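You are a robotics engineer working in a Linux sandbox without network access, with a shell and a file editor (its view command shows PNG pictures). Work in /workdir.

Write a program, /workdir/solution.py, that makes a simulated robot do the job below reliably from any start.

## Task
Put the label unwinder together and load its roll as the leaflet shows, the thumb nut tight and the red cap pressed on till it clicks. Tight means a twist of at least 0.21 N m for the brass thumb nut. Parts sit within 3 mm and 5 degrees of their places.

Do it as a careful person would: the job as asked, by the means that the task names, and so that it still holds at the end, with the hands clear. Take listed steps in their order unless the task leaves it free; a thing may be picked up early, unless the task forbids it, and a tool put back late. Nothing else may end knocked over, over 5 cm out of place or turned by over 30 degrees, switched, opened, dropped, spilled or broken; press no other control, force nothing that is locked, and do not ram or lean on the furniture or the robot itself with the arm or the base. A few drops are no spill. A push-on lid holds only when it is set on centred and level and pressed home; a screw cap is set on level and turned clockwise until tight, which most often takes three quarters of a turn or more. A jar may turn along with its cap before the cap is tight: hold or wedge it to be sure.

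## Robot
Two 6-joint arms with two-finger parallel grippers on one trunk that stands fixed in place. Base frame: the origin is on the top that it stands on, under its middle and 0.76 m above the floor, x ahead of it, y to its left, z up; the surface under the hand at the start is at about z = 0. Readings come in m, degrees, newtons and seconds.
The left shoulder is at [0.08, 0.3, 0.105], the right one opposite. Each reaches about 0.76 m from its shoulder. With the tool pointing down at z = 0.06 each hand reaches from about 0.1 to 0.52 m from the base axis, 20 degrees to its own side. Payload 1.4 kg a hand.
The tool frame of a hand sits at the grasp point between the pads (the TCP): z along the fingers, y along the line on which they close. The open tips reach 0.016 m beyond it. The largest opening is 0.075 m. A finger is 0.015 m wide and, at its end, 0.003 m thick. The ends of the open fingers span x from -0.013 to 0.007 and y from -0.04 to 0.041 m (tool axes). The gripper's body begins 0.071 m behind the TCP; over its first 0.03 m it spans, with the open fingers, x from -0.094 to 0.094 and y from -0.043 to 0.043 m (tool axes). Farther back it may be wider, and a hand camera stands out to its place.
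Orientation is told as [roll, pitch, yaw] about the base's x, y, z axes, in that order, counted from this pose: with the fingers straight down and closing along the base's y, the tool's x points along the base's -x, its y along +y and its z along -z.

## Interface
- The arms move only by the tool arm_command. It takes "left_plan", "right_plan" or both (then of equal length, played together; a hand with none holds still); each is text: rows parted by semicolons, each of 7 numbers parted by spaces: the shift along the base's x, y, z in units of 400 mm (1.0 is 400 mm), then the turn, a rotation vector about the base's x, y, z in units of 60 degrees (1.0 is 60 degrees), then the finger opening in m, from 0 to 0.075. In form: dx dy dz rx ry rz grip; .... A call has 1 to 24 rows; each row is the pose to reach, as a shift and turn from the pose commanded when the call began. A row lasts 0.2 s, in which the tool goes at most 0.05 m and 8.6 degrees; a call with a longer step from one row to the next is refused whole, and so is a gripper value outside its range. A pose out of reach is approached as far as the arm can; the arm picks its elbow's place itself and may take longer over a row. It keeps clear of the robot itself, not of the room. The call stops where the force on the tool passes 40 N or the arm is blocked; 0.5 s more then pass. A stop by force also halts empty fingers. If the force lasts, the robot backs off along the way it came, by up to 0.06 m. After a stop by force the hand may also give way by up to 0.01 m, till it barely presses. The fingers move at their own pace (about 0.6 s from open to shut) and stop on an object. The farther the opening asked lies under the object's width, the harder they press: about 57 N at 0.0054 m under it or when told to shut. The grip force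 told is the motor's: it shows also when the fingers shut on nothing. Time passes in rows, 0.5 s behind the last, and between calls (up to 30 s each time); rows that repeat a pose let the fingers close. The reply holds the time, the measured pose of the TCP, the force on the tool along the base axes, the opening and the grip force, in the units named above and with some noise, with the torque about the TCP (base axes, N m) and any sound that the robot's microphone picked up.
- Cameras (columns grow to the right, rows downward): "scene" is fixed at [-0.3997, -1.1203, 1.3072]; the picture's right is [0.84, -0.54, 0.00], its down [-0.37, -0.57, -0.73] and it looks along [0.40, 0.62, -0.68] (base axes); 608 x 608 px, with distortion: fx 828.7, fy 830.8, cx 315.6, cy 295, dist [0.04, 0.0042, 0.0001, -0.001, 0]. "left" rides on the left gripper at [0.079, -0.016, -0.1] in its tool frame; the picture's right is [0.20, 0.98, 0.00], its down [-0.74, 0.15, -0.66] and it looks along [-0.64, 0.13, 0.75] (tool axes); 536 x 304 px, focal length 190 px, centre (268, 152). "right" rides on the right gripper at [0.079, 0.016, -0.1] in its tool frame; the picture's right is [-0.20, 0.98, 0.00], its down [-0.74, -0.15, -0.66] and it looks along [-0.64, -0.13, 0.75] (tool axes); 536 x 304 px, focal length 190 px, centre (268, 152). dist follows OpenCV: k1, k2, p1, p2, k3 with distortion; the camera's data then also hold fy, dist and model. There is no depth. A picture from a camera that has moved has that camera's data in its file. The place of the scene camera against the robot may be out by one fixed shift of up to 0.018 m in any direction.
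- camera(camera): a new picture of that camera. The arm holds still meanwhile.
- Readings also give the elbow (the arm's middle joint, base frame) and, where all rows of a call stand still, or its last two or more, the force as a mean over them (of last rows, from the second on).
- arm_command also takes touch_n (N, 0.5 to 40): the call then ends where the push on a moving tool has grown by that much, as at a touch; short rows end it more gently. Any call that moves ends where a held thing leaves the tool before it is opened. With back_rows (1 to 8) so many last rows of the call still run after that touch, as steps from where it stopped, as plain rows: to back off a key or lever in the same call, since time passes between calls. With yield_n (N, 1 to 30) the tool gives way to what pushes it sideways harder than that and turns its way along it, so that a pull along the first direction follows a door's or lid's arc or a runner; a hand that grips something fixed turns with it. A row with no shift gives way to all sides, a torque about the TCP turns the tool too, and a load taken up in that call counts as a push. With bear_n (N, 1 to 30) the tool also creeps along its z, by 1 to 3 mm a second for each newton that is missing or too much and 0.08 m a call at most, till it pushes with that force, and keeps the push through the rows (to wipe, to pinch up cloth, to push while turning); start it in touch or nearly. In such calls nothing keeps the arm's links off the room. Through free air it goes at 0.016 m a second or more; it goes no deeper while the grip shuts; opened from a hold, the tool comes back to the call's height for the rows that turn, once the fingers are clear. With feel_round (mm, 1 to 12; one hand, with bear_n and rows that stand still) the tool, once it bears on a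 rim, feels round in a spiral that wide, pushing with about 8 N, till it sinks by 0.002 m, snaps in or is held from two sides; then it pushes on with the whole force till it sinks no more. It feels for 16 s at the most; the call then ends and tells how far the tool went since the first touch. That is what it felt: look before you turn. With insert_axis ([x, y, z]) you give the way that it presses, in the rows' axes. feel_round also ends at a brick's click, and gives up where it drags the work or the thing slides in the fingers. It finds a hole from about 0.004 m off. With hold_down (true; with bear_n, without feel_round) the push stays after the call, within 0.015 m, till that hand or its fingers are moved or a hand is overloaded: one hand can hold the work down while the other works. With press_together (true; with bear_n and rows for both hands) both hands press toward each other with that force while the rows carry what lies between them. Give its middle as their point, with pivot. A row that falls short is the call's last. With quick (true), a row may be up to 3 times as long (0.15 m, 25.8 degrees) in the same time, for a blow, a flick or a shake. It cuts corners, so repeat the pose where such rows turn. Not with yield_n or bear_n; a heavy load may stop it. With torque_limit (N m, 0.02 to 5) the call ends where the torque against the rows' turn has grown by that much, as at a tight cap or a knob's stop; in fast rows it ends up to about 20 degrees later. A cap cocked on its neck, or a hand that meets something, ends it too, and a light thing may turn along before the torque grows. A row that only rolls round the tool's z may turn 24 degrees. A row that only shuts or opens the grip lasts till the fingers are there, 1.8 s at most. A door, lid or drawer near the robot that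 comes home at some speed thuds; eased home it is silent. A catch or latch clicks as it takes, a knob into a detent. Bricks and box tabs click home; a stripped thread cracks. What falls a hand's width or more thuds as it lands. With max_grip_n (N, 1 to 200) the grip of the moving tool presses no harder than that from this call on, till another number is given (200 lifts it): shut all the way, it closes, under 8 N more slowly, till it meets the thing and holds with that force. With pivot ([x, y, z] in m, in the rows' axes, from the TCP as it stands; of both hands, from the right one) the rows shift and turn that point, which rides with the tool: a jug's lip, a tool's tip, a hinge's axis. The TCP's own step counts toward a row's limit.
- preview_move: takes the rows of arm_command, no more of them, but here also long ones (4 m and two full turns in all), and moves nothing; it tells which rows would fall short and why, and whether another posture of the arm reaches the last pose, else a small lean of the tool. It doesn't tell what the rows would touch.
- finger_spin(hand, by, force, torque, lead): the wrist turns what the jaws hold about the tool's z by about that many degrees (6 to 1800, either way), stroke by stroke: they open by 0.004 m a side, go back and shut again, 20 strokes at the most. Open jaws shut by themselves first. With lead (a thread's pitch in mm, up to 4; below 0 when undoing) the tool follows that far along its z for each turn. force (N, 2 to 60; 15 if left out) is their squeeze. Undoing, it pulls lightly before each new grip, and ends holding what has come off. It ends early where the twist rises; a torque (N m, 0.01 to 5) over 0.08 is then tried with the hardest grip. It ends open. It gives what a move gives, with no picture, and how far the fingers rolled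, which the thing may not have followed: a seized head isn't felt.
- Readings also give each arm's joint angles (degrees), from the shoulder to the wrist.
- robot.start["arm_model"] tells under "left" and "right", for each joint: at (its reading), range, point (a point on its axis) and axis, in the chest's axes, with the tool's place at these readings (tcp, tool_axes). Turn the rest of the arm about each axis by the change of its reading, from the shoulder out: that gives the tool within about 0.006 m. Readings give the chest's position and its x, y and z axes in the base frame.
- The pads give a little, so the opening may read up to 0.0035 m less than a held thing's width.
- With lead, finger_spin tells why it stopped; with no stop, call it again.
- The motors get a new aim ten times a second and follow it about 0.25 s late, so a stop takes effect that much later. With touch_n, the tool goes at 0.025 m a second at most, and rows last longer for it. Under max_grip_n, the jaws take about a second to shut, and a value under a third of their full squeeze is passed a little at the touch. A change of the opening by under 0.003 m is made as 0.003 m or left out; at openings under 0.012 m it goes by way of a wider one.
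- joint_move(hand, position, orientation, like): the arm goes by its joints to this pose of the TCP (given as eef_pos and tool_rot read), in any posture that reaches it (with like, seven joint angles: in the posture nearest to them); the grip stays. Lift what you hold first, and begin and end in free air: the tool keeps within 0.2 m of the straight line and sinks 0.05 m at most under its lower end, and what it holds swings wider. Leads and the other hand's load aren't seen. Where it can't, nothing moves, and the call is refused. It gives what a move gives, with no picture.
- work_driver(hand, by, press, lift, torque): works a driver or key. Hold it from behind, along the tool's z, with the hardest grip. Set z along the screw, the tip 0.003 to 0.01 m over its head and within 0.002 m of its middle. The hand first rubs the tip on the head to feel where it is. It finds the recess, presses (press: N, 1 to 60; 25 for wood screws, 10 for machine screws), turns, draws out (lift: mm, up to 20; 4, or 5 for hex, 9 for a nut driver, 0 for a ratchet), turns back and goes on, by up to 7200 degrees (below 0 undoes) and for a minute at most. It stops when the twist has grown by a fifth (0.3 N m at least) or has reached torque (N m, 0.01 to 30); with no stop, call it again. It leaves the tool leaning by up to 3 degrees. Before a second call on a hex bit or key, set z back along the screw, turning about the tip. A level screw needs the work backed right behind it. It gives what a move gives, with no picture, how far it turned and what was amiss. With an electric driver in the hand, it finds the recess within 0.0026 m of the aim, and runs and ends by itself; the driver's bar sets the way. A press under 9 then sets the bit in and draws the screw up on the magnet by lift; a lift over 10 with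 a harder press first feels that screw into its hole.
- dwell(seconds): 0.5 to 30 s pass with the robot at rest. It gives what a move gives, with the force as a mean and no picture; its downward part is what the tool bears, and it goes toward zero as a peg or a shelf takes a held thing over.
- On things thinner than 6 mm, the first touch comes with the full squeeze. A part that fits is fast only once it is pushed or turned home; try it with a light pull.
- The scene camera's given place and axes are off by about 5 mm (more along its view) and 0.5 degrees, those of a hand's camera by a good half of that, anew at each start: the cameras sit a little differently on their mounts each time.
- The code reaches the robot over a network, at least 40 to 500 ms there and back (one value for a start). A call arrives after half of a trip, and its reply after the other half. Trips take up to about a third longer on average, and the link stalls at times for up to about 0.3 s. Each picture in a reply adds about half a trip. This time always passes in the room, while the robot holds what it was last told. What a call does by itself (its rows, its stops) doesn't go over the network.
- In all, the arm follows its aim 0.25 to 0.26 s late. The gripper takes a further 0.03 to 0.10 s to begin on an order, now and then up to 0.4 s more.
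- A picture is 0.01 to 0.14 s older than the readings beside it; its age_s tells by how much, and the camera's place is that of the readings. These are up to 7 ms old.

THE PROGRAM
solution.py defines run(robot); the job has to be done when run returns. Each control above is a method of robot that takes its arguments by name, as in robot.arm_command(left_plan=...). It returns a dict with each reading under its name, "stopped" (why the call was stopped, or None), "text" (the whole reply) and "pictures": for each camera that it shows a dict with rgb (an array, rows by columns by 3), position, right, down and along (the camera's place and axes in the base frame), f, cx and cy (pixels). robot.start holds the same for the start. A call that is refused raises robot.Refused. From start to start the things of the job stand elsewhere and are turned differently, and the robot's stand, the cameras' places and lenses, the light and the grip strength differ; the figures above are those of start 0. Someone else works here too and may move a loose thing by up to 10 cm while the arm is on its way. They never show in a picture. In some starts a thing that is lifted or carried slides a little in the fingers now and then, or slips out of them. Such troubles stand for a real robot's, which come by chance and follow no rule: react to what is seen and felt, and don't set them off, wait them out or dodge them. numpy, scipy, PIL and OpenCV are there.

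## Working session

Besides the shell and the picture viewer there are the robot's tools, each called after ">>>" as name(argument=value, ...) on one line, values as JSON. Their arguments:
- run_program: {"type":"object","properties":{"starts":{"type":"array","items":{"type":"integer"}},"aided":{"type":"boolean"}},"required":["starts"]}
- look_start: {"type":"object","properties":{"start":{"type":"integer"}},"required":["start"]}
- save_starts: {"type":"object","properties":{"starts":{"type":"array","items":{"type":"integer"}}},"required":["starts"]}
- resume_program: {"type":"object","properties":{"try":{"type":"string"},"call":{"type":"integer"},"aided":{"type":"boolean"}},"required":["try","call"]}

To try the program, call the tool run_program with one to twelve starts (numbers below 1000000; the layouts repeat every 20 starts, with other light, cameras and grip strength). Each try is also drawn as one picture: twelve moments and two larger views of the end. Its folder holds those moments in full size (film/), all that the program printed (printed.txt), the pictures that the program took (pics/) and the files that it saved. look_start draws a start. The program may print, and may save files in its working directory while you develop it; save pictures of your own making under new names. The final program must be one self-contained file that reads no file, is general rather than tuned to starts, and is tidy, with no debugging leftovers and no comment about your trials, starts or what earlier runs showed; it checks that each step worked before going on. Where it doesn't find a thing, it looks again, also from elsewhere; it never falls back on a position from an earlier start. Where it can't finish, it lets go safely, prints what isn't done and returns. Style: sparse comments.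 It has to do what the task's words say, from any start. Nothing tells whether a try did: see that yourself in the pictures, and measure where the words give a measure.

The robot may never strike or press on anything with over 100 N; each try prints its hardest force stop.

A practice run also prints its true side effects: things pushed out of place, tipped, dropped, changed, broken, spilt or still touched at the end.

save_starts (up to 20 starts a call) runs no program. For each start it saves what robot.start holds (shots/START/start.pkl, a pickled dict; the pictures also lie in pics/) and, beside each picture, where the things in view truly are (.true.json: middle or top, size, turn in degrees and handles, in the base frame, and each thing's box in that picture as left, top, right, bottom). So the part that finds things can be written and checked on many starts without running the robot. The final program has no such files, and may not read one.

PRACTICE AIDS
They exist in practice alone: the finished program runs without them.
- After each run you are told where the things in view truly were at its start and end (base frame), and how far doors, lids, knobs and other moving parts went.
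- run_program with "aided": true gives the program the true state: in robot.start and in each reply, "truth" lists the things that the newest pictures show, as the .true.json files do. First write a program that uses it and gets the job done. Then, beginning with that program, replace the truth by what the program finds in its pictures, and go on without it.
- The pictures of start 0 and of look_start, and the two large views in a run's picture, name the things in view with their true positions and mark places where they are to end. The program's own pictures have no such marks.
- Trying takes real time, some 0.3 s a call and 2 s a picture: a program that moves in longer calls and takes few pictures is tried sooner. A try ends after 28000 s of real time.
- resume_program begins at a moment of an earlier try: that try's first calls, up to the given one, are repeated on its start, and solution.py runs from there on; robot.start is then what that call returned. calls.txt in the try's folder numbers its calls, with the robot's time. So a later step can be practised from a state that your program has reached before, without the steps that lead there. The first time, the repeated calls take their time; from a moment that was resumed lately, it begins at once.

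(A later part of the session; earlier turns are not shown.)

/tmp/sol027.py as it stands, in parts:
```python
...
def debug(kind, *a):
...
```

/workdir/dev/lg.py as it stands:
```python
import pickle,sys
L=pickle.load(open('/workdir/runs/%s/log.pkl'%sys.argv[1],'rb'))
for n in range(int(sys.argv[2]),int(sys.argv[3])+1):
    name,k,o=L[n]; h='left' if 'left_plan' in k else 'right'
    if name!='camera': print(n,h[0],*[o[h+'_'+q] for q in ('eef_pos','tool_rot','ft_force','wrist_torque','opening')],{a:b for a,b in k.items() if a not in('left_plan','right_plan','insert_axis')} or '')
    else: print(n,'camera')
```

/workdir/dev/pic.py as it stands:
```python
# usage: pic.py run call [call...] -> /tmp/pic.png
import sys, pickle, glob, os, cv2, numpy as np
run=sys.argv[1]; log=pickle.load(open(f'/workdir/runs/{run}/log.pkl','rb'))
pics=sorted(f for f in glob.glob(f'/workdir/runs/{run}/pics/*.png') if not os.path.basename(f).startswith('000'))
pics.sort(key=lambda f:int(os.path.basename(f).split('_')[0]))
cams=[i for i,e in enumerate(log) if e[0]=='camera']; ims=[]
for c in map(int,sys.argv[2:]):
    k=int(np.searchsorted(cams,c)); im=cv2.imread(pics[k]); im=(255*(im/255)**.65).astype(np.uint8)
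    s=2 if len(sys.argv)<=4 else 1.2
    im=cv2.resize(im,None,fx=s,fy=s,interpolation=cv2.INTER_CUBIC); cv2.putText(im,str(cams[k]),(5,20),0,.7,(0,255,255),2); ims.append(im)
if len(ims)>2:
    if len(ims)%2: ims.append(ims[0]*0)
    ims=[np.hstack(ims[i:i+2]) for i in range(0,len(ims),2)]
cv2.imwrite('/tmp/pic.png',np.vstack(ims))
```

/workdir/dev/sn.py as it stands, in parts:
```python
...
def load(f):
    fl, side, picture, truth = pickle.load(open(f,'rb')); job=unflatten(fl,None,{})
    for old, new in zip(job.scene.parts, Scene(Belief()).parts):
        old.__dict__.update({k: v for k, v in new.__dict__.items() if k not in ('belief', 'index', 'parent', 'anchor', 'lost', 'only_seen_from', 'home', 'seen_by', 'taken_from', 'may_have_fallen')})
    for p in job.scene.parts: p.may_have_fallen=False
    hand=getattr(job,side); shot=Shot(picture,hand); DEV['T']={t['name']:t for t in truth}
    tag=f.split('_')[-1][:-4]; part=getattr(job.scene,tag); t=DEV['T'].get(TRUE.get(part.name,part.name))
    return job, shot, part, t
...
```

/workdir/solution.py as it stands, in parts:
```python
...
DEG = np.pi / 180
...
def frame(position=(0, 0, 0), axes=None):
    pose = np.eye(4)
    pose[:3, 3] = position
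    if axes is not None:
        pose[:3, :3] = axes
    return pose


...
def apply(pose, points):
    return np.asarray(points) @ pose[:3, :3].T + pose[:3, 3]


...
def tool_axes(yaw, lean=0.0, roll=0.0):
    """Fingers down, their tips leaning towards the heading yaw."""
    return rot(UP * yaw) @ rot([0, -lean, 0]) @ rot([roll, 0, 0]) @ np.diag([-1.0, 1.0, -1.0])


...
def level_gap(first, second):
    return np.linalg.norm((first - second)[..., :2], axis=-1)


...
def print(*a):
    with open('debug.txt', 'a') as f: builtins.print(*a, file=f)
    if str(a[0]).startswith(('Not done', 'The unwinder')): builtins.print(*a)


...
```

```bash
cd /workdir/dev; cat > seg.sh <<'EOF'
#!/bin/bash
# usage: seg.sh run from to [pattern]
awk -v a=$2 -v b=$3 '/^#/{n=substr($1,2)+0} n>=a&&n<=b' /workdir/runs/$1/debug.txt | grep -vE " cand | way " | grep -E "${4:-.}" | sed -E 's/ +/ /g; s/\[ /[/g; s/arm_command //; s/STOP None \[\]//' | cut -c1-170
EOF
chmod +x seg.sh; ./seg.sh 027_start9 83 112 "roller|grasp|Setb|max_grip"; python3 lg.py 027_start9 96 106 | cut -c1-150;  ./seg.sh 027_start9 194 222 "roller|grasp|Setb|max_grip|base FAIL"; python3 pic.py 027_start9 93 96 99 204 208 218
```

```text
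#85 track guide roller OK sup 0.70 sh 1.00 su 1.5 re 2.5 [342.9 -212.9 12.7] true [0.355, -0.188, 0.011] 90
#88 track guide roller OK sup 0.91 sh 1.00 su 1.2 re 2.5 [342.8 -212.8 12.8] true [0.355, -0.188, 0.011] 90
#93 track guide roller OK sup 0.90 sh 1.00 su 0.5 re 2.5 [342.8 -212.8 13. ] true [0.355, -0.188, 0.011] 90
#93 grasp miss (tool) [-0.6 -0.4 1.6] [0.3 0.1 0.2] F [0.1 0.1 0.1]
#94 {'max_grip_n': 30} t 193.1 F [0.3, -0.2, 1.0] M [0.03, 0.02, 0.01] op 0.0213 29.7 
#95 track guide roller OK sup 0.88 sh 0.85 su 1.3 re 0.0 [353.4 -212.7 12.3] true [0.359, -0.187, 0.011] 90 inhand [33. 0.5 19.2] [-0. 0.1]
#95 held guide roller [33. 0.5 19.2] dx [0.6 0.5 0.4] [-0. 0.1 0. ] op 0.0213 29.7 F [0.3 -0.2 1. ]
#97 track guide roller OK sup 0.88 sh 0.85 su 1.1 re 0.0 [353.6 -208.2 115.6] true [0.36, -0.183, 0.123] 112 inhand [33. 0.5 19.1] [-0. 0.5]
#97 held guide roller [33. 0.5 19.1] dx [0.5 0.5 0.4] [-0. 0.5 0. ] op 0.0213 29.3 F [-1.7 -1.1 -2.2]
#100 track guide roller OK sup 0.88 sh 0.85 su 0.5 re 0.0 [216.6 -380.9 129. ] true [0.236, -0.371, 0.144] 137 inhand [33.1 0.5 19.1] [0. 0.5]
Setback: the guide roller could not be set down.
#108 track guide roller OK sup 0.82 sh 0.86 su 1.4 re 0.0 [340.7 -208.8 71. ] true [0.356, -0.188, 0.079] 112 inhand [33.1 0.4 19. ] [0.1 0.9]
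Setback: no hand pose to fit the guide roller.
96 r [0.3584, -0.1712, 0.1349] [-0.6, -0.6, 83.7] [-1.7, -1.1, -2.2] [0.07, -0.01, -0.03] 0.0213 
97 camera
98 r [0.2807, -0.3915, 0.1572] [0.7, -12.3, -5.7] [2.6, 0.7, 0.8] [-0.02, 0.02, -0.04] 0.0213 
99 r [0.2393, -0.3724, 0.1621] [-1.2, -25.2, 21.7] [0.8, 0.1, 1.1] [-0.02, 0.02, -0.05] 0.0213 
100 camera
101 r [0.2327, -0.3735, 0.0716] [0.1, -54.1, 22.4] [0.6, 0.3, -0.2] [0.03, 0.04, 0.01] 0.0213 
102 r [0.2326, -0.3735, 0.0716] [0.2, -54.1, 22.3] [0.8, 0.9, -0.1] [-0.01, -0.02, 0.01] 0.0213 
103 r [0.2326, -0.3735, 0.0716] [0.2, -54.1, 22.3] [0.3, 0.3, 0.5] [0.01, 0.03, 0.0] 0.0213 
104 r [0.2326, -0.3735, 0.0716] [0.2, -54.1, 22.3] [-0.5, 0.6, 0.4] [-0.03, 0.02, -0.02] 0.0213 
105 r [0.2356, -0.3728, 0.1491] [-0.6, -38.6, 22.1] [-2.3, 0.5, -2.3] [0.0, -0.03, 0.02] 0.0213 
106 r [0.3602, -0.1774, 0.1187] [-1.3, -4.2, 42.7] [-1.4, 0.2, -0.1] [0.03, 0.02, -0.05] 0.0213 
#196 track guide roller OK sup 0.94 sh 1.00 su 1.6 re 2.5 [219.7 -381.8 10.5] true [0.244, -0.368, 0.011] 90
#199 track guide roller OK sup 0.91 sh 1.00 su 1.8 re 2.5 [219.7 -381.7 10.7] true [0.244, -0.368, 0.011] 90
#205 track guide roller OK sup 0.81 sh 1.00 su 1.4 re 2.5 [219.6 -381.6 10.8] true [0.244, -0.368, 0.011] 90
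#205 grasp miss (tool) [0.5 -0.1 -1. ] [0.4 0. -0. ] F [0.4 -0.2 0.2]
#206 {'max_grip_n': 30} t 455.5 F [-0.8, -1.4, 0.1] M [-0.01, 0.01, 0.0] op 0.0213 27.0 
#207 track guide roller OK sup 0.78 sh 0.89 su 0.6 re 0.0 [219. -381.7 10.5] true [0.244, -0.368, 0.011] 90 inhand [30.2 0.1 30.7] [0.1 -0.2]
#207 held guide roller [30.2 0.1 30.7] dx [0.1 0.1 -0.6] [0.1 -0.2 0. ] op 0.0213 27.0 F [-0.8 -1.4 0.1]
#209 track guide roller OK sup 0.92 sh 0.89 su 1.5 re 0.0 [229.7 -377.8 104.8] true [0.25, -0.366, 0.117] 123 inhand [30.7 0.2 30.4] [-0. 0.1]
#209 held guide roller [30.7 0.2 30.4] dx [-0.4 0.2 -0.8] [-0. 0.1 0. ] op 0.0213 27.0 F [0. -0.2 -1.4]
#211 track guide roller OK sup 0.95 sh 0.89 su 1.4 re 0.0 [220.2 -361.8 124.9] true [0.233, -0.353, 0.144] 149 inhand [30.9 0.2 30.2] [-0.1 0.2]
Setback: the guide roller could not be set down.
Setback: the base is not where it was.
Setback: the base is not where it was.
```

View /tmp/pic.png

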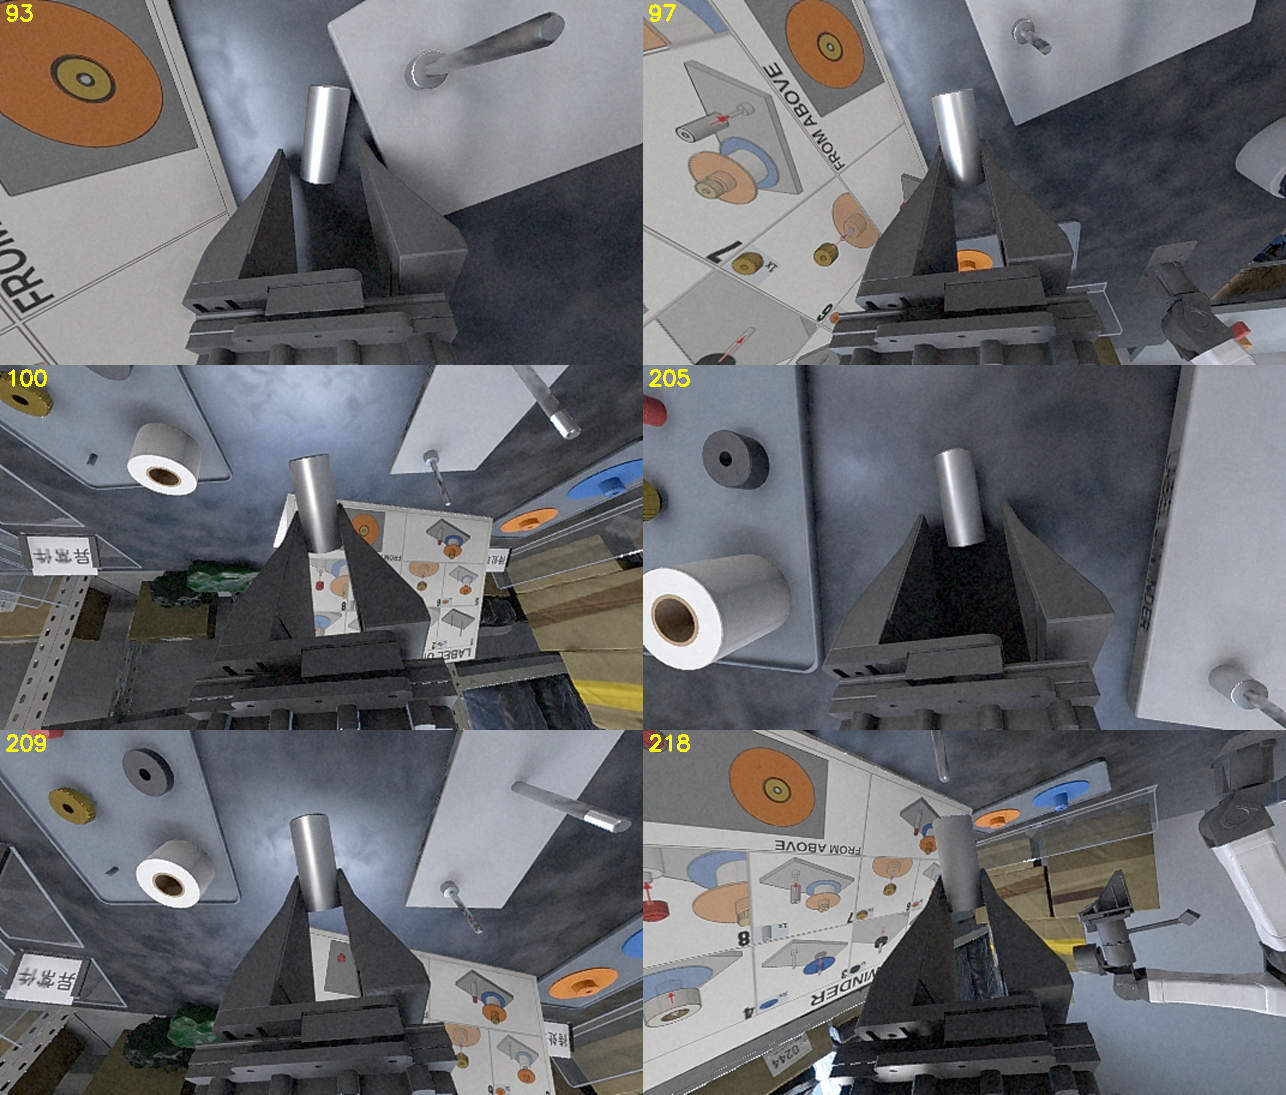

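```bash
cd /workdir/dev; cat > t35.py <<'EOF'
import pickle,glob,os,re
os.chdir('/tmp/rp'); exec(open('/workdir/solution.py').read()); print=builtins.print
for run,n in [('027_start9',101),('027_start9',102),('027_start9',213),('025_start7',408),('025_start7',409)]:
    o=pickle.load(open(f'/workdir/runs/{run}/log.pkl','rb'))[n][2]
    print(run,n,[l for l in o['text'].split('\n') if l.strip() and not l.startswith(('left_','right_','t:','chest'))],o['right_joint angles'],o['right_elbow'])
# lowest steep-lean poses of every set-down
for f in sorted(glob.glob('/workdir/runs/02[567]_*/log.pkl')):
    log=pickle.load(open(f,'rb')); last=None
    for n,(k,a,o) in enumerate(log):
        if k!='arm_command' or 'right_plan' not in a: continue
        P=frame(o['right_eef_pos'],Rotation.from_euler('xyz',o['right_tool_rot'],degrees=True).as_matrix()@tool_axes(0)); lean=np.arctan2(-P[2,0],-P[2,2])/DEG
        if lean>39:
            if last is None or P[2,3]<last[1][2,3]: last=(n,P,lean,o)
        elif last:
            n,P,lean,o=last; last=None; root=np.array([.08,-.3,0]); c=apply(P,[.079,.016,-.1])-root; b=np.arctan2(*(P[1::-1,3]-root[1::-1]))
            print(f.split('/')[-2],n,'lean %.0f r %.0f z %.0f'%(lean,level_gap(P[:3,3],root)*1e3,P[2,3]*1e3),'cam r %.0f z %.0f'%(np.hypot(*c[:2])*1e3,c[2]*1e3),o['right_joint angles'])
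EOF
python3 t35.py; python3 - <<'EOF'
import pickle
s=pickle.load(open('/workdir/runs/027_start9/log.pkl','rb'))[0][2]; print(s['arm_model']['right']['range'])
EOF
```

```text
027_start9 101 ["right hand out of reach, approached as far as the arm can: row 8 (row 8: the arm would meet the robot's body; short by 0.011 m and 4.0 degrees)", "right joints allow a turn about the tool's z of: [0.0, -40.0]"] [-58.0, -34.2, 0.0, 148.5, 52.9, 37.0, -74.0] [-0.0081, -0.1909, 0.3228]
027_start9 102 ["right hand out of reach, approached as far as the arm can: row 1 (row 1: the arm would meet the robot's body; short by 0.011 m and 4.0 degrees)", "right joints allow a turn about the tool's z of: [0.0, -40.0]"] [-58.0, -34.2, 0.0, 148.5, 52.9, 37.0, -74.0] [-0.0081, -0.1909, 0.3228]
027_start9 213 ["right hand out of reach, approached as far as the arm can: row 1 (row 1: the arm would meet the robot's body; short by 0.006 m and 2.0 degrees)", "right joints allow a turn about the tool's z of: [0.0, -40.0]"] [-53.8, -35.3, 0.0, 148.9, 56.0, 39.1, -76.1] [-0.0181, -0.1931, 0.3201]
025_start7 408 ["right hand out of reach, approached as far as the arm can: row 8 (row 8: the arm would meet the robot's body; short by 0.014 m and 3.0 degrees)", "right joints allow a turn about the tool's z of: [70.0, 0.0]"] [70.8, -50.0, 0.0, 155.4, 42.3, 122.6, 45.5] [-0.0001, -0.4719, 0.275]
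025_start7 409 ["right hand out of reach, approached as far as the arm can: row 1 (row 1: the arm would meet the robot's body; short by 0.012 m and 3.0 degrees)", "right joints allow a turn about the tool's z of: [70.0, 0.0]"] [70.8, -50.0, 0.0, 155.4, 42.3, 122.6, 45.5] [-0.0001, -0.4719, 0.275]
025_start11 87 lean 57 r 214 z 42 cam r 119 z 29 [-42.8, -37.5, 0.0, 162.3, 13.3, 46.7, -41.7]
025_start11 153 lean 48 r 233 z 144 cam r 179 z 152 [28.3, -23.4, 0.0, 125.5, 52.3, 132.3, 50.6]
025_start11 330 lean 42 r 496 z 24 cam r 370 z 44 [-54.3, 29.2, 0.0, 98.9, 9.7, 89.9, -4.2]
025_start11 368 lean 50 r 138 z 21 cam r 125 z 25 [-6.9, -16.6, 0.0, 150.0, 62.9, 42.4, -114.1]
025_start16 156 lean 56 r 241 z 41 cam r 201 z 30 [13.3, -5.9, 0.0, 139.1, 42.9, 33.8, -94.1]
025_start16 221 lean 53 r 230 z 159 cam r 113 z 155 [11.7, -41.4, 0.0, 136.1, 37.0, 65.0, -28.6]
025_start16 1027 lean 54 r 262 z 164 cam r 134 z 157 [26.9, -37.2, 0.0, 135.2, 28.7, 78.8, -14.8]
025_start7 104 lean 57 r 218 z 43 cam r 171 z 30 [-12.8, -7.9, 0.0, 140.8, 46.6, 32.6, -89.8]
025_start7 314 lean 50 r 278 z 151 cam r 167 z 155 [-22.3, -23.3, 0.0, 127.2, 34.7, 59.0, -30.2]
025_start7 359 lean 50 r 407 z 21 cam r 281 z 25 [26.0, 10.9, 0.0, 130.8, -11.9, 90.7, 1.0]
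025_start7 412 lean 44 r 167 z 55 cam r 118 z 72 [71.1, -49.5, 0.0, 155.4, 42.2, 122.7, 45.4]
025_start7 502 lean 49 r 206 z 21 cam r 83 z 27 [14.0, -45.0, 0.0, 167.3, 8.5, 90.2, 1.5]
025_start7 553 lean 49 r 210 z 18 cam r 167 z 23 [-13.7, -9.0, 0.0, 144.4, 39.3, 40.8, -83.9]
026_start13 122 lean 55 r 174 z 42 cam r 175 z 34 [86.6, -15.7, 0.0, 145.9, 57.5, 144.4, 94.9]
026_start13 249 lean 45 r 353 z 14 cam r 278 z 28 [11.8, 10.3, 0.0, 126.9, 11.1, 123.8, 37.0]
026_start13 287 lean 47 r 208 z 15 cam r 162 z 24 [40.0, -19.6, 0.0, 153.2, 24.1, 132.9, 54.0]
026_start5 68 lean 50 r 204 z 26 cam r 182 z 31 [106.7, -28.6, 0.0, 155.9, 32.4, 136.6, 68.4]
026_start5 341 lean 44 r 463 z 24 cam r 359 z 42 [41.6, 24.1, 0.0, 107.0, 7.6, 106.7, 19.6]
027_start10 102 lean 59 r 189 z 37 cam r 164 z 20 [-65.3, -7.9, 0.0, 143.8, 56.4, 31.5, -106.3]
027_start2 181 lean 53 r 408 z 51 cam r 423 z 49 [75.1, 30.0, 0.0, 91.1, 57.1, 143.6, 95.1]
027_start6 119 lean 52 r 253 z 35 cam r 138 z 34 [-2.7, -29.1, 0.0, 160.5, -1.8, 106.6, 13.2]
027_start6 268 lean 39 r 281 z 159 cam r 158 z 187 [11.6, -18.8, 0.0, 118.0, 43.1, 78.9, -17.3]
027_start6 316 lean 52 r 339 z 28 cam r 232 z 27 [11.3, -2.4, 0.0, 144.1, -10.3, 110.5, 17.9]
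027_start6 355 lean 49 r 211 z 24 cam r 140 z 29 [-18.1, -24.0, 0.0, 154.5, 24.1, 46.4, -62.1]
027_start9 101 lean 54 r 169 z 72 cam r 111 z 66 [-58.0, -34.2, 0.0, 148.5, 52.9, 37.0, -74.0]
027_start9 213 lean 52 r 158 z 67 cam r 104 z 67 [-53.8, -35.3, 0.0, 148.9, 56.0, 39.1, -76.1]
027_start9 217 lean 54 r 234 z 154 cam r 138 z 149 [-2.4, -29.5, 0.0, 130.1, 46.3, 44.1, -46.5]
[[-148.0, 173.0], [-88.0, 118.0], [0.0, 0.0], [2.0, 175.0], [-88.0, 88.0], [2.0, 178.0], [-118.0, 118.0]]
```

```bash
cd /workdir/dev; wc -l a_core.py b_vision.py c_find.py d_hand.py e_job.py f_run.py z_dev.py x0.py x12.py x13.py; cat mk.sh; ls /workdir/runs | tail -30; df -h /workdir | tail -1
```

```text
   206 a_core.py
   332 b_vision.py
   174 c_find.py
   200 d_hand.py
   272 e_job.py
   674 f_run.py
   105 z_dev.py
     4 x0.py
    27 x12.py
    46 x13.py
  2040 total
#!/bin/bash
cd /workdir/dev && cat a_core.py b_vision.py c_find.py d_hand.py e_job.py f_run.py z_dev.py "$@" > ../solution.py && python3 -m py_compile ../solution.py && rm -rf ../__pycache__
021_start2
021_start7
021_start9
022_start1
022_start10
022_start14
022_start15
022_start17
022_start19
022_start3
022_start8
023_start0
024_start1
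024_start15
025_start11
025_start16
025_start2
025_start7
026_start13
026_start18
026_start2
026_start24
026_start5
026_start9
027_start10
027_start18
027_start2
027_start24
027_start6
027_start9
/dev/vda        252G  4.7G   77G   6% /
```

```bash
cd /workdir/dev; cat a_core.py b_vision.py
```

```text
"""Assembles the label unwinder: collar, blue flange, roll, orange flange, thumb nut, roller, cap.

The arms' readings are off by degrees, so every hand picture feeds one filter that tracks the joint
errors, the camera mounts and the places of all things from their edges.
"""
from collections import namedtuple
from contextlib import suppress
from itertools import islice, product

import cv2
import numpy as np
from scipy.ndimage import gaussian_filter1d, maximum_filter
from scipy.spatial import ConvexHull
from scipy.spatial.transform import Rotation

MM = 0.001
DEG = np.pi / 180
UP = np.array([0.0, 0.0, 1.0])
JOINTS = [0, 1, 3, 4, 5, 6]

PLATE_HALF = np.array([0.1, 0.06])
PLATE_TOP = 0.014
TRAY_FLOOR = 0.004
TRAY_RIM = 0.019
SPINDLE = np.array([-0.035, 0.0, 0.107])
POST = np.array([0.0688, -0.0204, 0.087])
FOOT_TOP = 0.026
# The hands keep in front of this slope between the trays, where the leaflet leans.
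LEAFLET_X, LEAFLET_SLOPE = 0.4, 0.73


class Setback(Exception):
    """A step that did not work."""


def rot(vector):
    return cv2.Rodrigues(np.asarray(vector, float))[0]


def rotvec(matrix):
    return Rotation.from_matrix(matrix).as_rotvec()


def frame(position=(0, 0, 0), axes=None):
    pose = np.eye(4)
    pose[:3, 3] = position
    if axes is not None:
        pose[:3, :3] = axes
    return pose


def inverse(pose):
    return frame(-pose[:3, 3] @ pose[:3, :3], pose[:3, :3].T)


def apply(pose, points):
    return np.asarray(points) @ pose[:3, :3].T + pose[:3, 3]


def about(point, vector):
    axes = rot(vector)
    return frame(point - axes @ point, axes)


def unit(vectors):
    return vectors / (np.linalg.norm(vectors, axis=-1, keepdims=True) + 1e-12)


def heading(angle):
    return np.array([np.cos(angle), np.sin(angle), 0.0])


def wrap(angle):
    return (angle + np.pi) % (2 * np.pi) - np.pi


def tool_axes(yaw, lean=0.0, roll=0.0):
    """Fingers down, their tips leaning towards the heading yaw."""
    return rot(UP * yaw) @ rot([0, -lean, 0]) @ rot([roll, 0, 0]) @ np.diag([-1.0, 1.0, -1.0])


class Belief:
    """One Gaussian over all that is estimated."""

    def __init__(self):
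        self.mean = np.zeros(0)
        self.cov = np.zeros((0, 0))

    def add(self, sigma, mean=0.0):
        old, new = len(self.mean), len(sigma)
        self.mean = np.pad(self.mean, (0, new))
        self.cov = np.pad(self.cov, (0, new))
        index = np.arange(old, old + new)
        self.reset(index, mean, sigma)
        return index

    def reset(self, index, mean, sigma):
        self.mean[index] = mean
        self.cov[index, :] = 0
        self.cov[:, index] = 0
        self.cov[index, index] = np.square(sigma)

    def loosen(self, index, sigma):
        self.cov[index, index] += np.square(sigma)

    def fade(self, index, keep, sigma):
        self.mean[index] *= keep
        self.cov[index, :] *= keep[:, None]
        self.cov[:, index] *= keep
        self.loosen(index, sigma * np.sqrt(1 - keep ** 2))

    def sigma(self, index):
        return np.sqrt(self.cov[index, index])


class Chain:
    """The arm's nominal kinematics."""

    def __init__(self, start, side):
        model = start["arm_model"][side]
        chest = frame(start["chest position"], np.array(start["chest axes"], float).T)
        self.zero = np.array(model["at"])[JOINTS] * DEG
        self.limits = np.array(model["range"])[JOINTS] * DEG
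        self.points = apply(chest, np.array(model["point"])[JOINTS])
        self.axes = unit(np.array(model["axis"])[JOINTS] @ chest[:3, :3].T)
        self.tool = chest @ frame(model["tcp"], rot(rotvec(np.array(model["tool_axes"]).T)))
        self.root = self.points[0] * [1, 1, 0]

    def forward(self, angles):
        pose, points, axes = np.eye(4), [], []
        for point, axis, change in zip(self.points, self.axes, angles - self.zero):
            points.append(apply(pose, point))
            axes.append(pose[:3, :3] @ axis)
            pose = pose @ about(point, axis * change)
        return pose @ self.tool, np.array(points), np.array(axes)

    def polar(self, position):
        offset = position[:2] - self.root[:2]
        return np.hypot(*offset), np.arctan2(offset[1], offset[0])

    def solve(self, goal, margin=3 * DEG):
        """Joint angles for the pose, and whether they reach it with that margin to the joints' limits."""
        bearing = self.polar(goal[:3, 3])[1]
        yaw = np.arctan2(-goal[0, 1], goal[1, 1])
        angles = np.array([bearing * self.axes[0, 2], 0.3, 1.4, 1.3, np.pi / 2, wrap(yaw - bearing) * self.axes[5, 2]])
        low, high = self.limits[:, 0] + margin, self.limits[:, 1] - margin
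        low[2] = 20 * DEG
        for _ in range(10):
            pose, points, axes = self.forward(angles)
            error = np.r_[goal[:3, 3] - pose[:3, 3], rotvec(goal[:3, :3] @ pose[:3, :3].T)]
            if np.abs(error).max() < 5e-4:
                return angles, True
            jacobian = np.vstack([np.cross(axes, pose[:3, 3] - points).T, axes.T])
            step = np.linalg.solve(jacobian.T @ jacobian + 1e-6 * np.eye(6), jacobian.T @ error)
            angles = np.clip(angles + step / max(1.0, np.abs(step).max() / 0.5), low, high)
        return angles, False


class Posture:
    """A read tool pose with the joint axes about which its errors act."""

    def __init__(self, chain, angles, read):
        self.angles, self.read = angles, read
        _, self.points, self.axes = chain.forward(angles)
        weight_at = apply(read, [-0.04, 0, -0.12])
        self.levers = np.sum(self.axes * np.cross(weight_at - self.points, -UP), axis=1)


class ArmErrors:
    """The arm's stand, joint offsets, sag under gravity and play, and the camera's mount."""

    PLAY = np.array([0.1, 0.06, 0.05, 0.06, 0.06, 0.1]) * DEG

    def __init__(self, belief, side):
        self.belief = belief
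        sign = 1.0 if side == "right" else -1.0
        along = [-0.6431, -0.133 * sign, 0.7542]
        right = [-0.2026 * sign, 0.9793, 0.0]
        axes = rot(rotvec(np.array([right, np.cross(along, right), along]).T))
        self.nominal_mount = frame([0.0786 + 0.0004 * sign, 0.0162 * sign, -0.1004], axes)
        self.offset = belief.add(np.array([0.4, 0.6, 0.5, 2.2, 1.5, 2.0]) * DEG,
                                 np.array([0, 0.4, 0, 0.5, 0, 0]) * DEG)
        self.sag = belief.add(np.array([0, 1, 1, 5, 3, 0]) * DEG, np.array([0, 0.6, 0.3, 2, 0, 0]) * DEG)
        self.play = belief.add(self.PLAY)
        self.mount = belief.add([1.6 * MM] * 3 + [0.3 * DEG] * 3)
        self.stand = belief.add([15 * MM, 5 * MM, 2 * MM, 0.3 * DEG, 0.3 * DEG], [0, 0, 0, 0, -0.5 * DEG])
        self.index = np.r_[self.offset, self.sag, self.play, self.mount, self.stand]
        self.last_angles = None

    def moved_to(self, angles):
        if self.last_angles is not None:
            keep = 0.9 * np.exp(-np.abs(angles - self.last_angles) / (10 * DEG))
            self.belief.fade(self.play, keep, self.PLAY)
        self.last_angles = angles

    def tool(self, posture, x):
        pose = frame(x[self.stand[:3]]) @ about(posture.points[0], np.r_[x[self.stand[3:]], 0])
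        errors = x[self.offset] + x[self.play] + x[self.sag] * posture.levers
        for point, axis, error in zip(posture.points, posture.axes, errors):
            pose = pose @ about(point, axis * error)
        return pose @ posture.read

    def camera(self, x):
        """The camera in the tool frame."""
        shift, turn = x[self.mount[:3]], x[self.mount[3:]]
        return frame(self.nominal_mount[:3, 3] + shift, rot(turn) @ self.nominal_mount[:3, :3])


class Outline:
    """Points on a thing's edges. Polarity 1 is brighter inside, -1 darker inside, 0 either."""

    def __init__(self):
        self.pieces = []

    def add(self, points, tangents, polarity=0, bias=0.2):
        count = len(points)
        self.pieces.append((points, unit(np.broadcast_to(tangents, (count, 3))), np.full(count, polarity),
                            np.full(count, bias), np.full(count, len(self.pieces))))

    def line(self, start, end, step=2 * MM, **kind):
        start, end = np.asarray(start, float), np.asarray(end, float)
        count = max(2, int(np.linalg.norm(end - start) / step))
        self.add(start + np.outer((np.arange(count) + 0.5) / count, end - start), end - start, **kind)

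    def arc(self, centre, radius, middle=0.0, half=np.pi, **kind):
        count = int(np.clip(2 * half * radius / (1.5 * MM), 10, 72))
        angles = middle + half * (2 * (np.arange(count) + 0.5) / count - 1)
        radial = np.c_[np.cos(angles), np.sin(angles), np.zeros(count)]
        self.add(centre + radius * radial, np.cross(UP, radial), **kind)

    def cylinder(self, radius, low, high, eye):
        facing = np.arctan2(eye[1], eye[0])
        half = np.arccos(min(1.0, radius / max(np.hypot(*eye[:2]), 1e-6)))
        near_end, far_end = (high * UP, low * UP) if eye[2] > low else (low * UP, high * UP)
        side_shows = high - low > 5 * MM or (high - low) * np.hypot(*unit(eye)[:2]) > 2.7 * MM
        if abs(unit(eye - near_end)[2]) > 0.15 and not low < eye[2] < high:
            self.arc(near_end, radius, facing + np.pi, np.pi - half)
        if half > 0.3:
            self.arc(near_end, radius, facing, half, bias=0.4 if side_shows else 0.8)
        if half > 0.3 and side_shows:
            self.arc(far_end, radius, facing, half, bias=0.4)
            margin = min(2 * MM, (high - low) / 4)
            for sign in (1, -1):
                side = radius * heading(facing + sign * half)
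                self.line(side + (low + margin) * UP, side + (high - margin) * UP, bias=0.3)

    def arrays(self):
        return [np.concatenate(column) for column in zip(*self.pieces)]


class Thing:
    """A rigid thing that lies in the room, sits on another thing or is held by a hand."""

    centre = np.zeros(3)

    def __init__(self, belief, name):
        self.belief, self.name = belief, name
        self.index = belief.add(np.zeros(6))
        self.parent, self.anchor, self.may_have_fallen = None, None, False
        self.lost, self.only_seen_from, self.seen_by = True, None, set()

    def put(self, anchor, shift, tilt=0.0, spin=0.0, parent=None):
        self.parent, self.anchor = parent, anchor
        self.lost, self.only_seen_from, self.seen_by = False, None, set()
        variances = np.square([np.broadcast_to(shift, 3), [tilt, tilt, spin]]) @ np.square(anchor[:3, :3])
        self.belief.reset(self.index, 0.0, np.sqrt(variances).ravel())

    def lose(self, place):
        self.put(frame(place * [1, 1, 0]), 0.0)
        self.lost = True

    def local(self, x):
        return self.anchor @ frame(x[self.index[:3]], rot(x[self.index[3:]]))

    def pose(self, x=None):
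        x = self.belief.mean if x is None else x
        return self.local(x) if self.parent is None else self.parent.pose(x) @ self.local(x)

    def position(self):
        return self.pose()[:3, 3]

    def middle(self):
        return apply(self.pose(), self.centre)

    def confirmed(self, hand=None):
        return not self.lost and (hand.side in self.seen_by if hand else bool(self.seen_by))

    def variables(self):
        return np.r_[self.index, self.parent.index] if isinstance(self.parent, Thing) else self.index


class Part(Thing):
    """Coaxial cylinders (radius, bottom, top), the widest first, with the origin in the middle of the underside."""

    def __init__(self, belief, name, sections, bore, tint, seat, tilts=(), gripped=0, blind=False):
        super().__init__(belief, name)
        self.tint, self.seat, self.tilts, self.bore, self.blind = tint, seat, tilts, bore * MM, blind
        self.sections = np.array(sections) * MM
        self.solids = [(np.zeros(2), *section) for section in self.sections]
        self.radius, self.height = self.sections[0, 0], self.sections[:, 2].max()
        self.centre, self.reversible = self.height / 2 * UP, len(sections) == 1
        self.width, self.grip_bottom = 2 * self.sections[gripped, 0], self.sections[gripped, 1] if gripped else 0.0
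        self.home, self.taken_from = None, None

    def attitudes(self, spacing):
        """The ways in which it can rest, upright first. From one to the next its ends shift by the spacing."""
        ways, step = [np.eye(3)], spacing / max(self.height / 2, 0.7 * self.radius)
        for tilt in self.tilts:
            span = step if tilt == 180 else np.pi if tilt == 90 and self.reversible else 2 * np.pi
            ways += [rot(UP * yaw) @ rot([0, tilt * DEG, 0]) for yaw in np.arange(0, span, step)]
        return ways

    def spot(self, pose=None):
        """The point under its middle that is level with its lowest point."""
        pose = self.pose() if pose is None else pose
        rise, sections = pose[2, 2], self.sections
        lowest = (sections[:, 1:] * rise - sections[:, :1] * np.sqrt(max(0.0, 1 - rise ** 2))).min()
        return np.r_[apply(pose, self.centre)[:2], pose[2, 3] + lowest]

    def foot(self):
        """Where its underside is if it stands straight."""
        return self.middle() - self.centre

    def resting(self, spot, axes):
        return frame(spot - self.spot(frame(axes=axes)), axes)

    def upright(self):
        return self.pose()[2, 2] > 0.7

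    def looks_right(self, colour, bleached=False):
        """Whether the colours' ratios of red and of blue to green fit the part, perhaps bleached by glare."""
        ratios = np.log((colour[..., [0, 2]] + 5) / (colour[..., [1]] + 5))
        low, high = np.array(self.tint).T
        if bleached:
            low, high = np.minimum(low, -0.1), np.maximum(high, 0.1)
        return ((ratios > low) & (ratios < high)).all(axis=-1)

    def outline(self, eye):
        outline = Outline()
        for section in self.sections:
            outline.cylinder(*section, eye)
        steepness = unit(eye - self.centre)[2]
        if steepness < -0.35 or (steepness > 0.35 and not self.blind):
            outline.arc(self.height * (steepness > 0) * UP, self.bore, polarity=-1, bias=0.4)
        return outline


class Base(Thing):
    solids = [(SPINDLE[:2], 3.8 * MM, PLATE_TOP, SPINDLE[2]),
              (POST[:2], 8 * MM, PLATE_TOP, FOOT_TOP),
              (POST[:2], 2.8 * MM, FOOT_TOP, POST[2])]
    corners = np.c_[PLATE_HALF * [[-1, -1], [1, -1], [1, 1], [-1, 1]], np.full(4, PLATE_TOP)]

    def outline(self, eye):
        outline = Outline()
        for start, end in zip(self.corners, np.roll(self.corners, -1, axis=0)):
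            side_shows = (eye - start) @ np.cross(end - start, UP) > 0
            outline.line(start, end, step=3 * MM, polarity=1, bias=0.4 if side_shows else 0.12)
        return outline

    def at(self, peg, height):
        return apply(self.pose(), np.r_[peg[:2], height])

    def distance(self, points):
        """How far the points lie outside the plate."""
        outside = np.abs(apply(inverse(self.pose()), points)[..., :2]) - PLATE_HALF
        return np.linalg.norm(np.maximum(outside, 0), axis=-1)

    def gap_to_plate(self, points):
        local = apply(inverse(self.pose()), points)
        return np.maximum((np.abs(local[:, :2]) - PLATE_HALF).max(axis=1), local[:, 2] - PLATE_TOP)


FINGER = np.array([[x, y, z] for x, z, thick in [(-7, 12, 2), (5, 12, 2), (8, 5, 3), (-15, 1, 3), (9, -25, 9),
                                                 (10, -66, 25), (-62, -66, 25)] for y in (0, thick)]) * MM
FINGER_FACES = ConvexHull(FINGER).equations


def behind_cylinder(points, eye, axis, radius, low, high):
    """Whether the sight lines from the points to the eye pass through an upright cylinder."""
    ray = eye - points
    rise = np.where(np.abs(ray[:, 2]) < 1e-9, 1e-9, ray[:, 2])
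    ends = np.sort(np.c_[low - points[:, 2], high - points[:, 2]] / rise[:, None], axis=1)
    first, last = np.maximum(ends[:, 0], 0), np.minimum(ends[:, 1], 1)
    offset = points[:, :2] - axis
    nearest = np.clip(-np.sum(offset * ray[:, :2], axis=1) / np.sum(ray[:, :2] ** 2, axis=1), first, last)
    return (first < last) & (np.linalg.norm(offset + nearest[:, None] * ray[:, :2], axis=1) < radius)


def behind_fingers(points, eye, opening, margin):
    """The same for the two fingers, in the tool frame."""
    hidden = np.zeros(len(points), bool)
    for sign in (1, -1):
        start, end = (np.atleast_2d(p) * [1, sign, 1] - [0, opening / 2, 0] for p in (points, eye))
        out_start, out_end = (p @ FINGER_FACES[:, :3].T + FINGER_FACES[:, 3] - margin for p in (start, end))
        cross = out_start / (out_start - out_end + 1e-12)
        enter = np.where(out_start > 0, np.where(out_end > 0, 2, cross), 0).max(axis=1)
        leave = np.where(out_end > 0, cross, 1).min(axis=1)
        hidden |= enter < leave
    return hidden


class Shot:
    """A hand camera's picture with the readings that go with it."""

    BODY_ROW = 228

    def __init__(self, picture, hand):
        self.hand, self.opening, self.of_interest = hand, hand.opening, 1.0
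        self.rgb = np.asarray(picture["rgb"], np.float32)
        self.focal, self.centre = picture["f"], np.array([picture["cx"], picture["cy"]], float)
        axes = rot(rotvec(np.array([picture[key] for key in ("right", "down", "along")]).T))
        read = frame(picture["position"], axes) @ inverse(hand.errors.nominal_mount)
        self.posture = Posture(hand.chain, hand.angles, read)

    def camera(self, x):
        return self.hand.errors.tool(self.posture, x) @ self.hand.errors.camera(x)

    def view(self, thing, x):
        """The thing's pose in the camera's frame."""
        if thing.parent is self.hand:
            return inverse(self.hand.errors.camera(x)) @ thing.local(x)
        return inverse(self.camera(x)) @ thing.pose(x)

    def pixels(self, points):
        return points[..., :2] / np.maximum(points[..., 2:], 1e-3) * self.focal + self.centre

    def sample(self, pixels, image=None):
        grid = (pixels - 0.5).astype(np.float32)
        return cv2.remap(self.rgb if image is None else image, grid[..., 0], grid[..., 1], cv2.INTER_LINEAR,
                         borderMode=cv2.BORDER_REPLICATE)

    def clear(self, points, x, margin=2 * MM):
        """Whether points in the camera's frame are in the picture and not behind the hand."""
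        pixels = self.pixels(points)
        inside = (points[:, 2] > 0.02) & (pixels > 2.5).all(axis=1) & (pixels[:, 0] < self.rgb.shape[1] - 2.5)
        mount = self.hand.errors.camera(x)
        return inside & (pixels[:, 1] < self.BODY_ROW) & ~behind_fingers(
            apply(mount, points), mount[:3, 3], self.opening, margin)

    def covers(self, point, x):
        return self.clear(apply(inverse(self.camera(x)), [point]), x)[0]

    def find_edges(self, pixels, normals, polarity, reach):
        """Offsets along the normals to the likeliest edges, and their strengths."""
        step = 0.5
        along = np.arange(-np.ceil(reach) - 2, np.ceil(reach) + 2.1, step)
        grid = pixels[:, None] + along[:, None] * normals[:, None]
        sideways = normals[:, None, ::-1] * [-1, 1]
        profile = sum(self.sample(grid + k * sideways) for k in (-1, 0, 1)) / 3
        slope = gaussian_filter1d(profile, 1.3, axis=1, order=1, mode="nearest") / step
        strength = np.where(polarity[:, None] == 0, np.sqrt(np.mean(slope ** 2, axis=2)),
                            -polarity[:, None] * slope.mean(axis=2))
        middle = strength[:, 1:-1]
        peak = (middle >= strength[:, :-2]) & (middle > strength[:, 2:]) & (np.abs(along[1:-1]) <= reach + 0.5)
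        rating = np.where(peak, middle * np.exp(-(along[1:-1] / reach) ** 2), 0)
        rows, best = np.arange(len(pixels)), rating.argmax(axis=1) + 1
        before, top, after = (strength[rows, best + k] for k in (-1, 0, 1))
        offset = along[best] + step * np.clip((before - after) / (2 * (before - 2 * top + after) - 1e-9), -1, 1)
        return offset, np.where(rating.max(axis=1) > 0, top, 0)


class Trace:
    """A thing's visible edge points in one picture and where the picture has them."""

    def __init__(self, shot, thing, others, x, reach):
        self.shot, self.thing = shot, thing
        view = shot.view(thing, x)
        columns = thing.outline(inverse(view)[:3, 3]).arrays()
        points = apply(view, columns[0])
        seen = shot.clear(points, x, -0.7 * MM if thing.parent is shot.hand else 2 * MM)
        for other in others:
            to_other = inverse(shot.view(other, x))
            grow = -0.3 * MM if thing in (other, other.parent) else 1.2 * MM
            for axis, radius, low, high in other.solids:
                seen &= ~behind_cylinder(apply(to_other, points), to_other[:3, 3], axis, radius + grow,
                                         low + 0.2 * MM, high - 0.2 * MM)
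        self.share = seen.mean()
        self.points, tangents, polarity, self.bias, self.group = (column[seen] for column in columns)
        pixels = shot.pixels(points[seen])
        direction = unit(shot.pixels(apply(view, self.points + tangents * 1e-4)) - pixels)
        self.normals = direction[:, ::-1] * [-1, 1]
        offset, self.strength = (shot.find_edges(pixels, self.normals, polarity, reach) if seen.any()
                                 else np.zeros((2, 0)))
        self.found = pixels + offset[:, None] * self.normals

    def misses(self, x):
        pixels = self.shot.pixels(apply(self.shot.view(self.thing, x), self.points))
        return np.sum((self.found - pixels) * self.normals, axis=1)

    def support(self, x):
        """The share of the visible points that lie on an edge."""
        good = (np.abs(self.misses(x)) < 0.9) & (self.strength > 2)
        return good.mean() if len(good) >= 12 else 0.0

    def normal_equations(self, x, index, reach):
        misses = self.misses(x)
        jacobian = np.zeros((len(misses), len(index)))
        for column, variable in enumerate(index):
            nudged = x.copy()
            nudged[variable] += 1e-6
            jacobian[:, column] = (misses - self.misses(nudged)) / 1e-6
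        variance = 0.3 ** 2 + (2.5 / np.maximum(self.strength, 0.1)) ** 2 + (reach / 8) ** 2
        weight = (self.strength > 1.5) / variance / (1 + (misses / max(0.6, reach / 3)) ** 2)
        table = np.c_[jacobian, misses]
        moments = table.T @ (table * weight[:, None])
        for group in np.unique(self.group):
            # All points of one edge share an unknown bias, which is taken out here.
            rows = self.group == group
            total = weight[rows] @ table[rows]
            moments -= np.outer(total, total) / (weight[rows].sum() + 1 / self.bias[rows][0] ** 2)
        return moments[:-1, :-1], moments[:-1, -1]


class Fit:
    """The update of the belief that fits a thing's outline to a picture."""

    def __init__(self, belief, shot, thing, others, reach, guess=None):
        self.belief = belief
        index = np.r_[shot.hand.errors.index, thing.variables()]
        prior, x = belief.cov[np.ix_(index, index)], belief.mean if guess is None else guess
        reaches = [reach]
        while reaches[-1] > 1.6:
            reaches.append(max(1.5, reaches[-1] * 0.65))
        for reach in reaches + [1.5]:
            self.trace = Trace(shot, thing, others, x, reach)
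            for _ in range(2):
                information, pull = self.trace.normal_equations(x, index, reach)
                pull = pull + information @ (x - belief.mean)[index]
                shrink = np.linalg.inv(np.eye(len(index)) + information @ prior)
                x = belief.mean + belief.cov[:, index] @ shrink @ pull
        self.x = x
        self.cov = belief.cov - belief.cov[:, index] @ shrink @ information @ belief.cov[index]
        self.surprise = float(np.sqrt(max(0.0, (shrink @ pull) @ prior @ (shrink @ pull))))
        self.support, self.share = self.trace.support(x), self.trace.share

    def accept(self):
        self.belief.mean, self.belief.cov = self.x.copy(), (self.cov + self.cov.T) / 2
```

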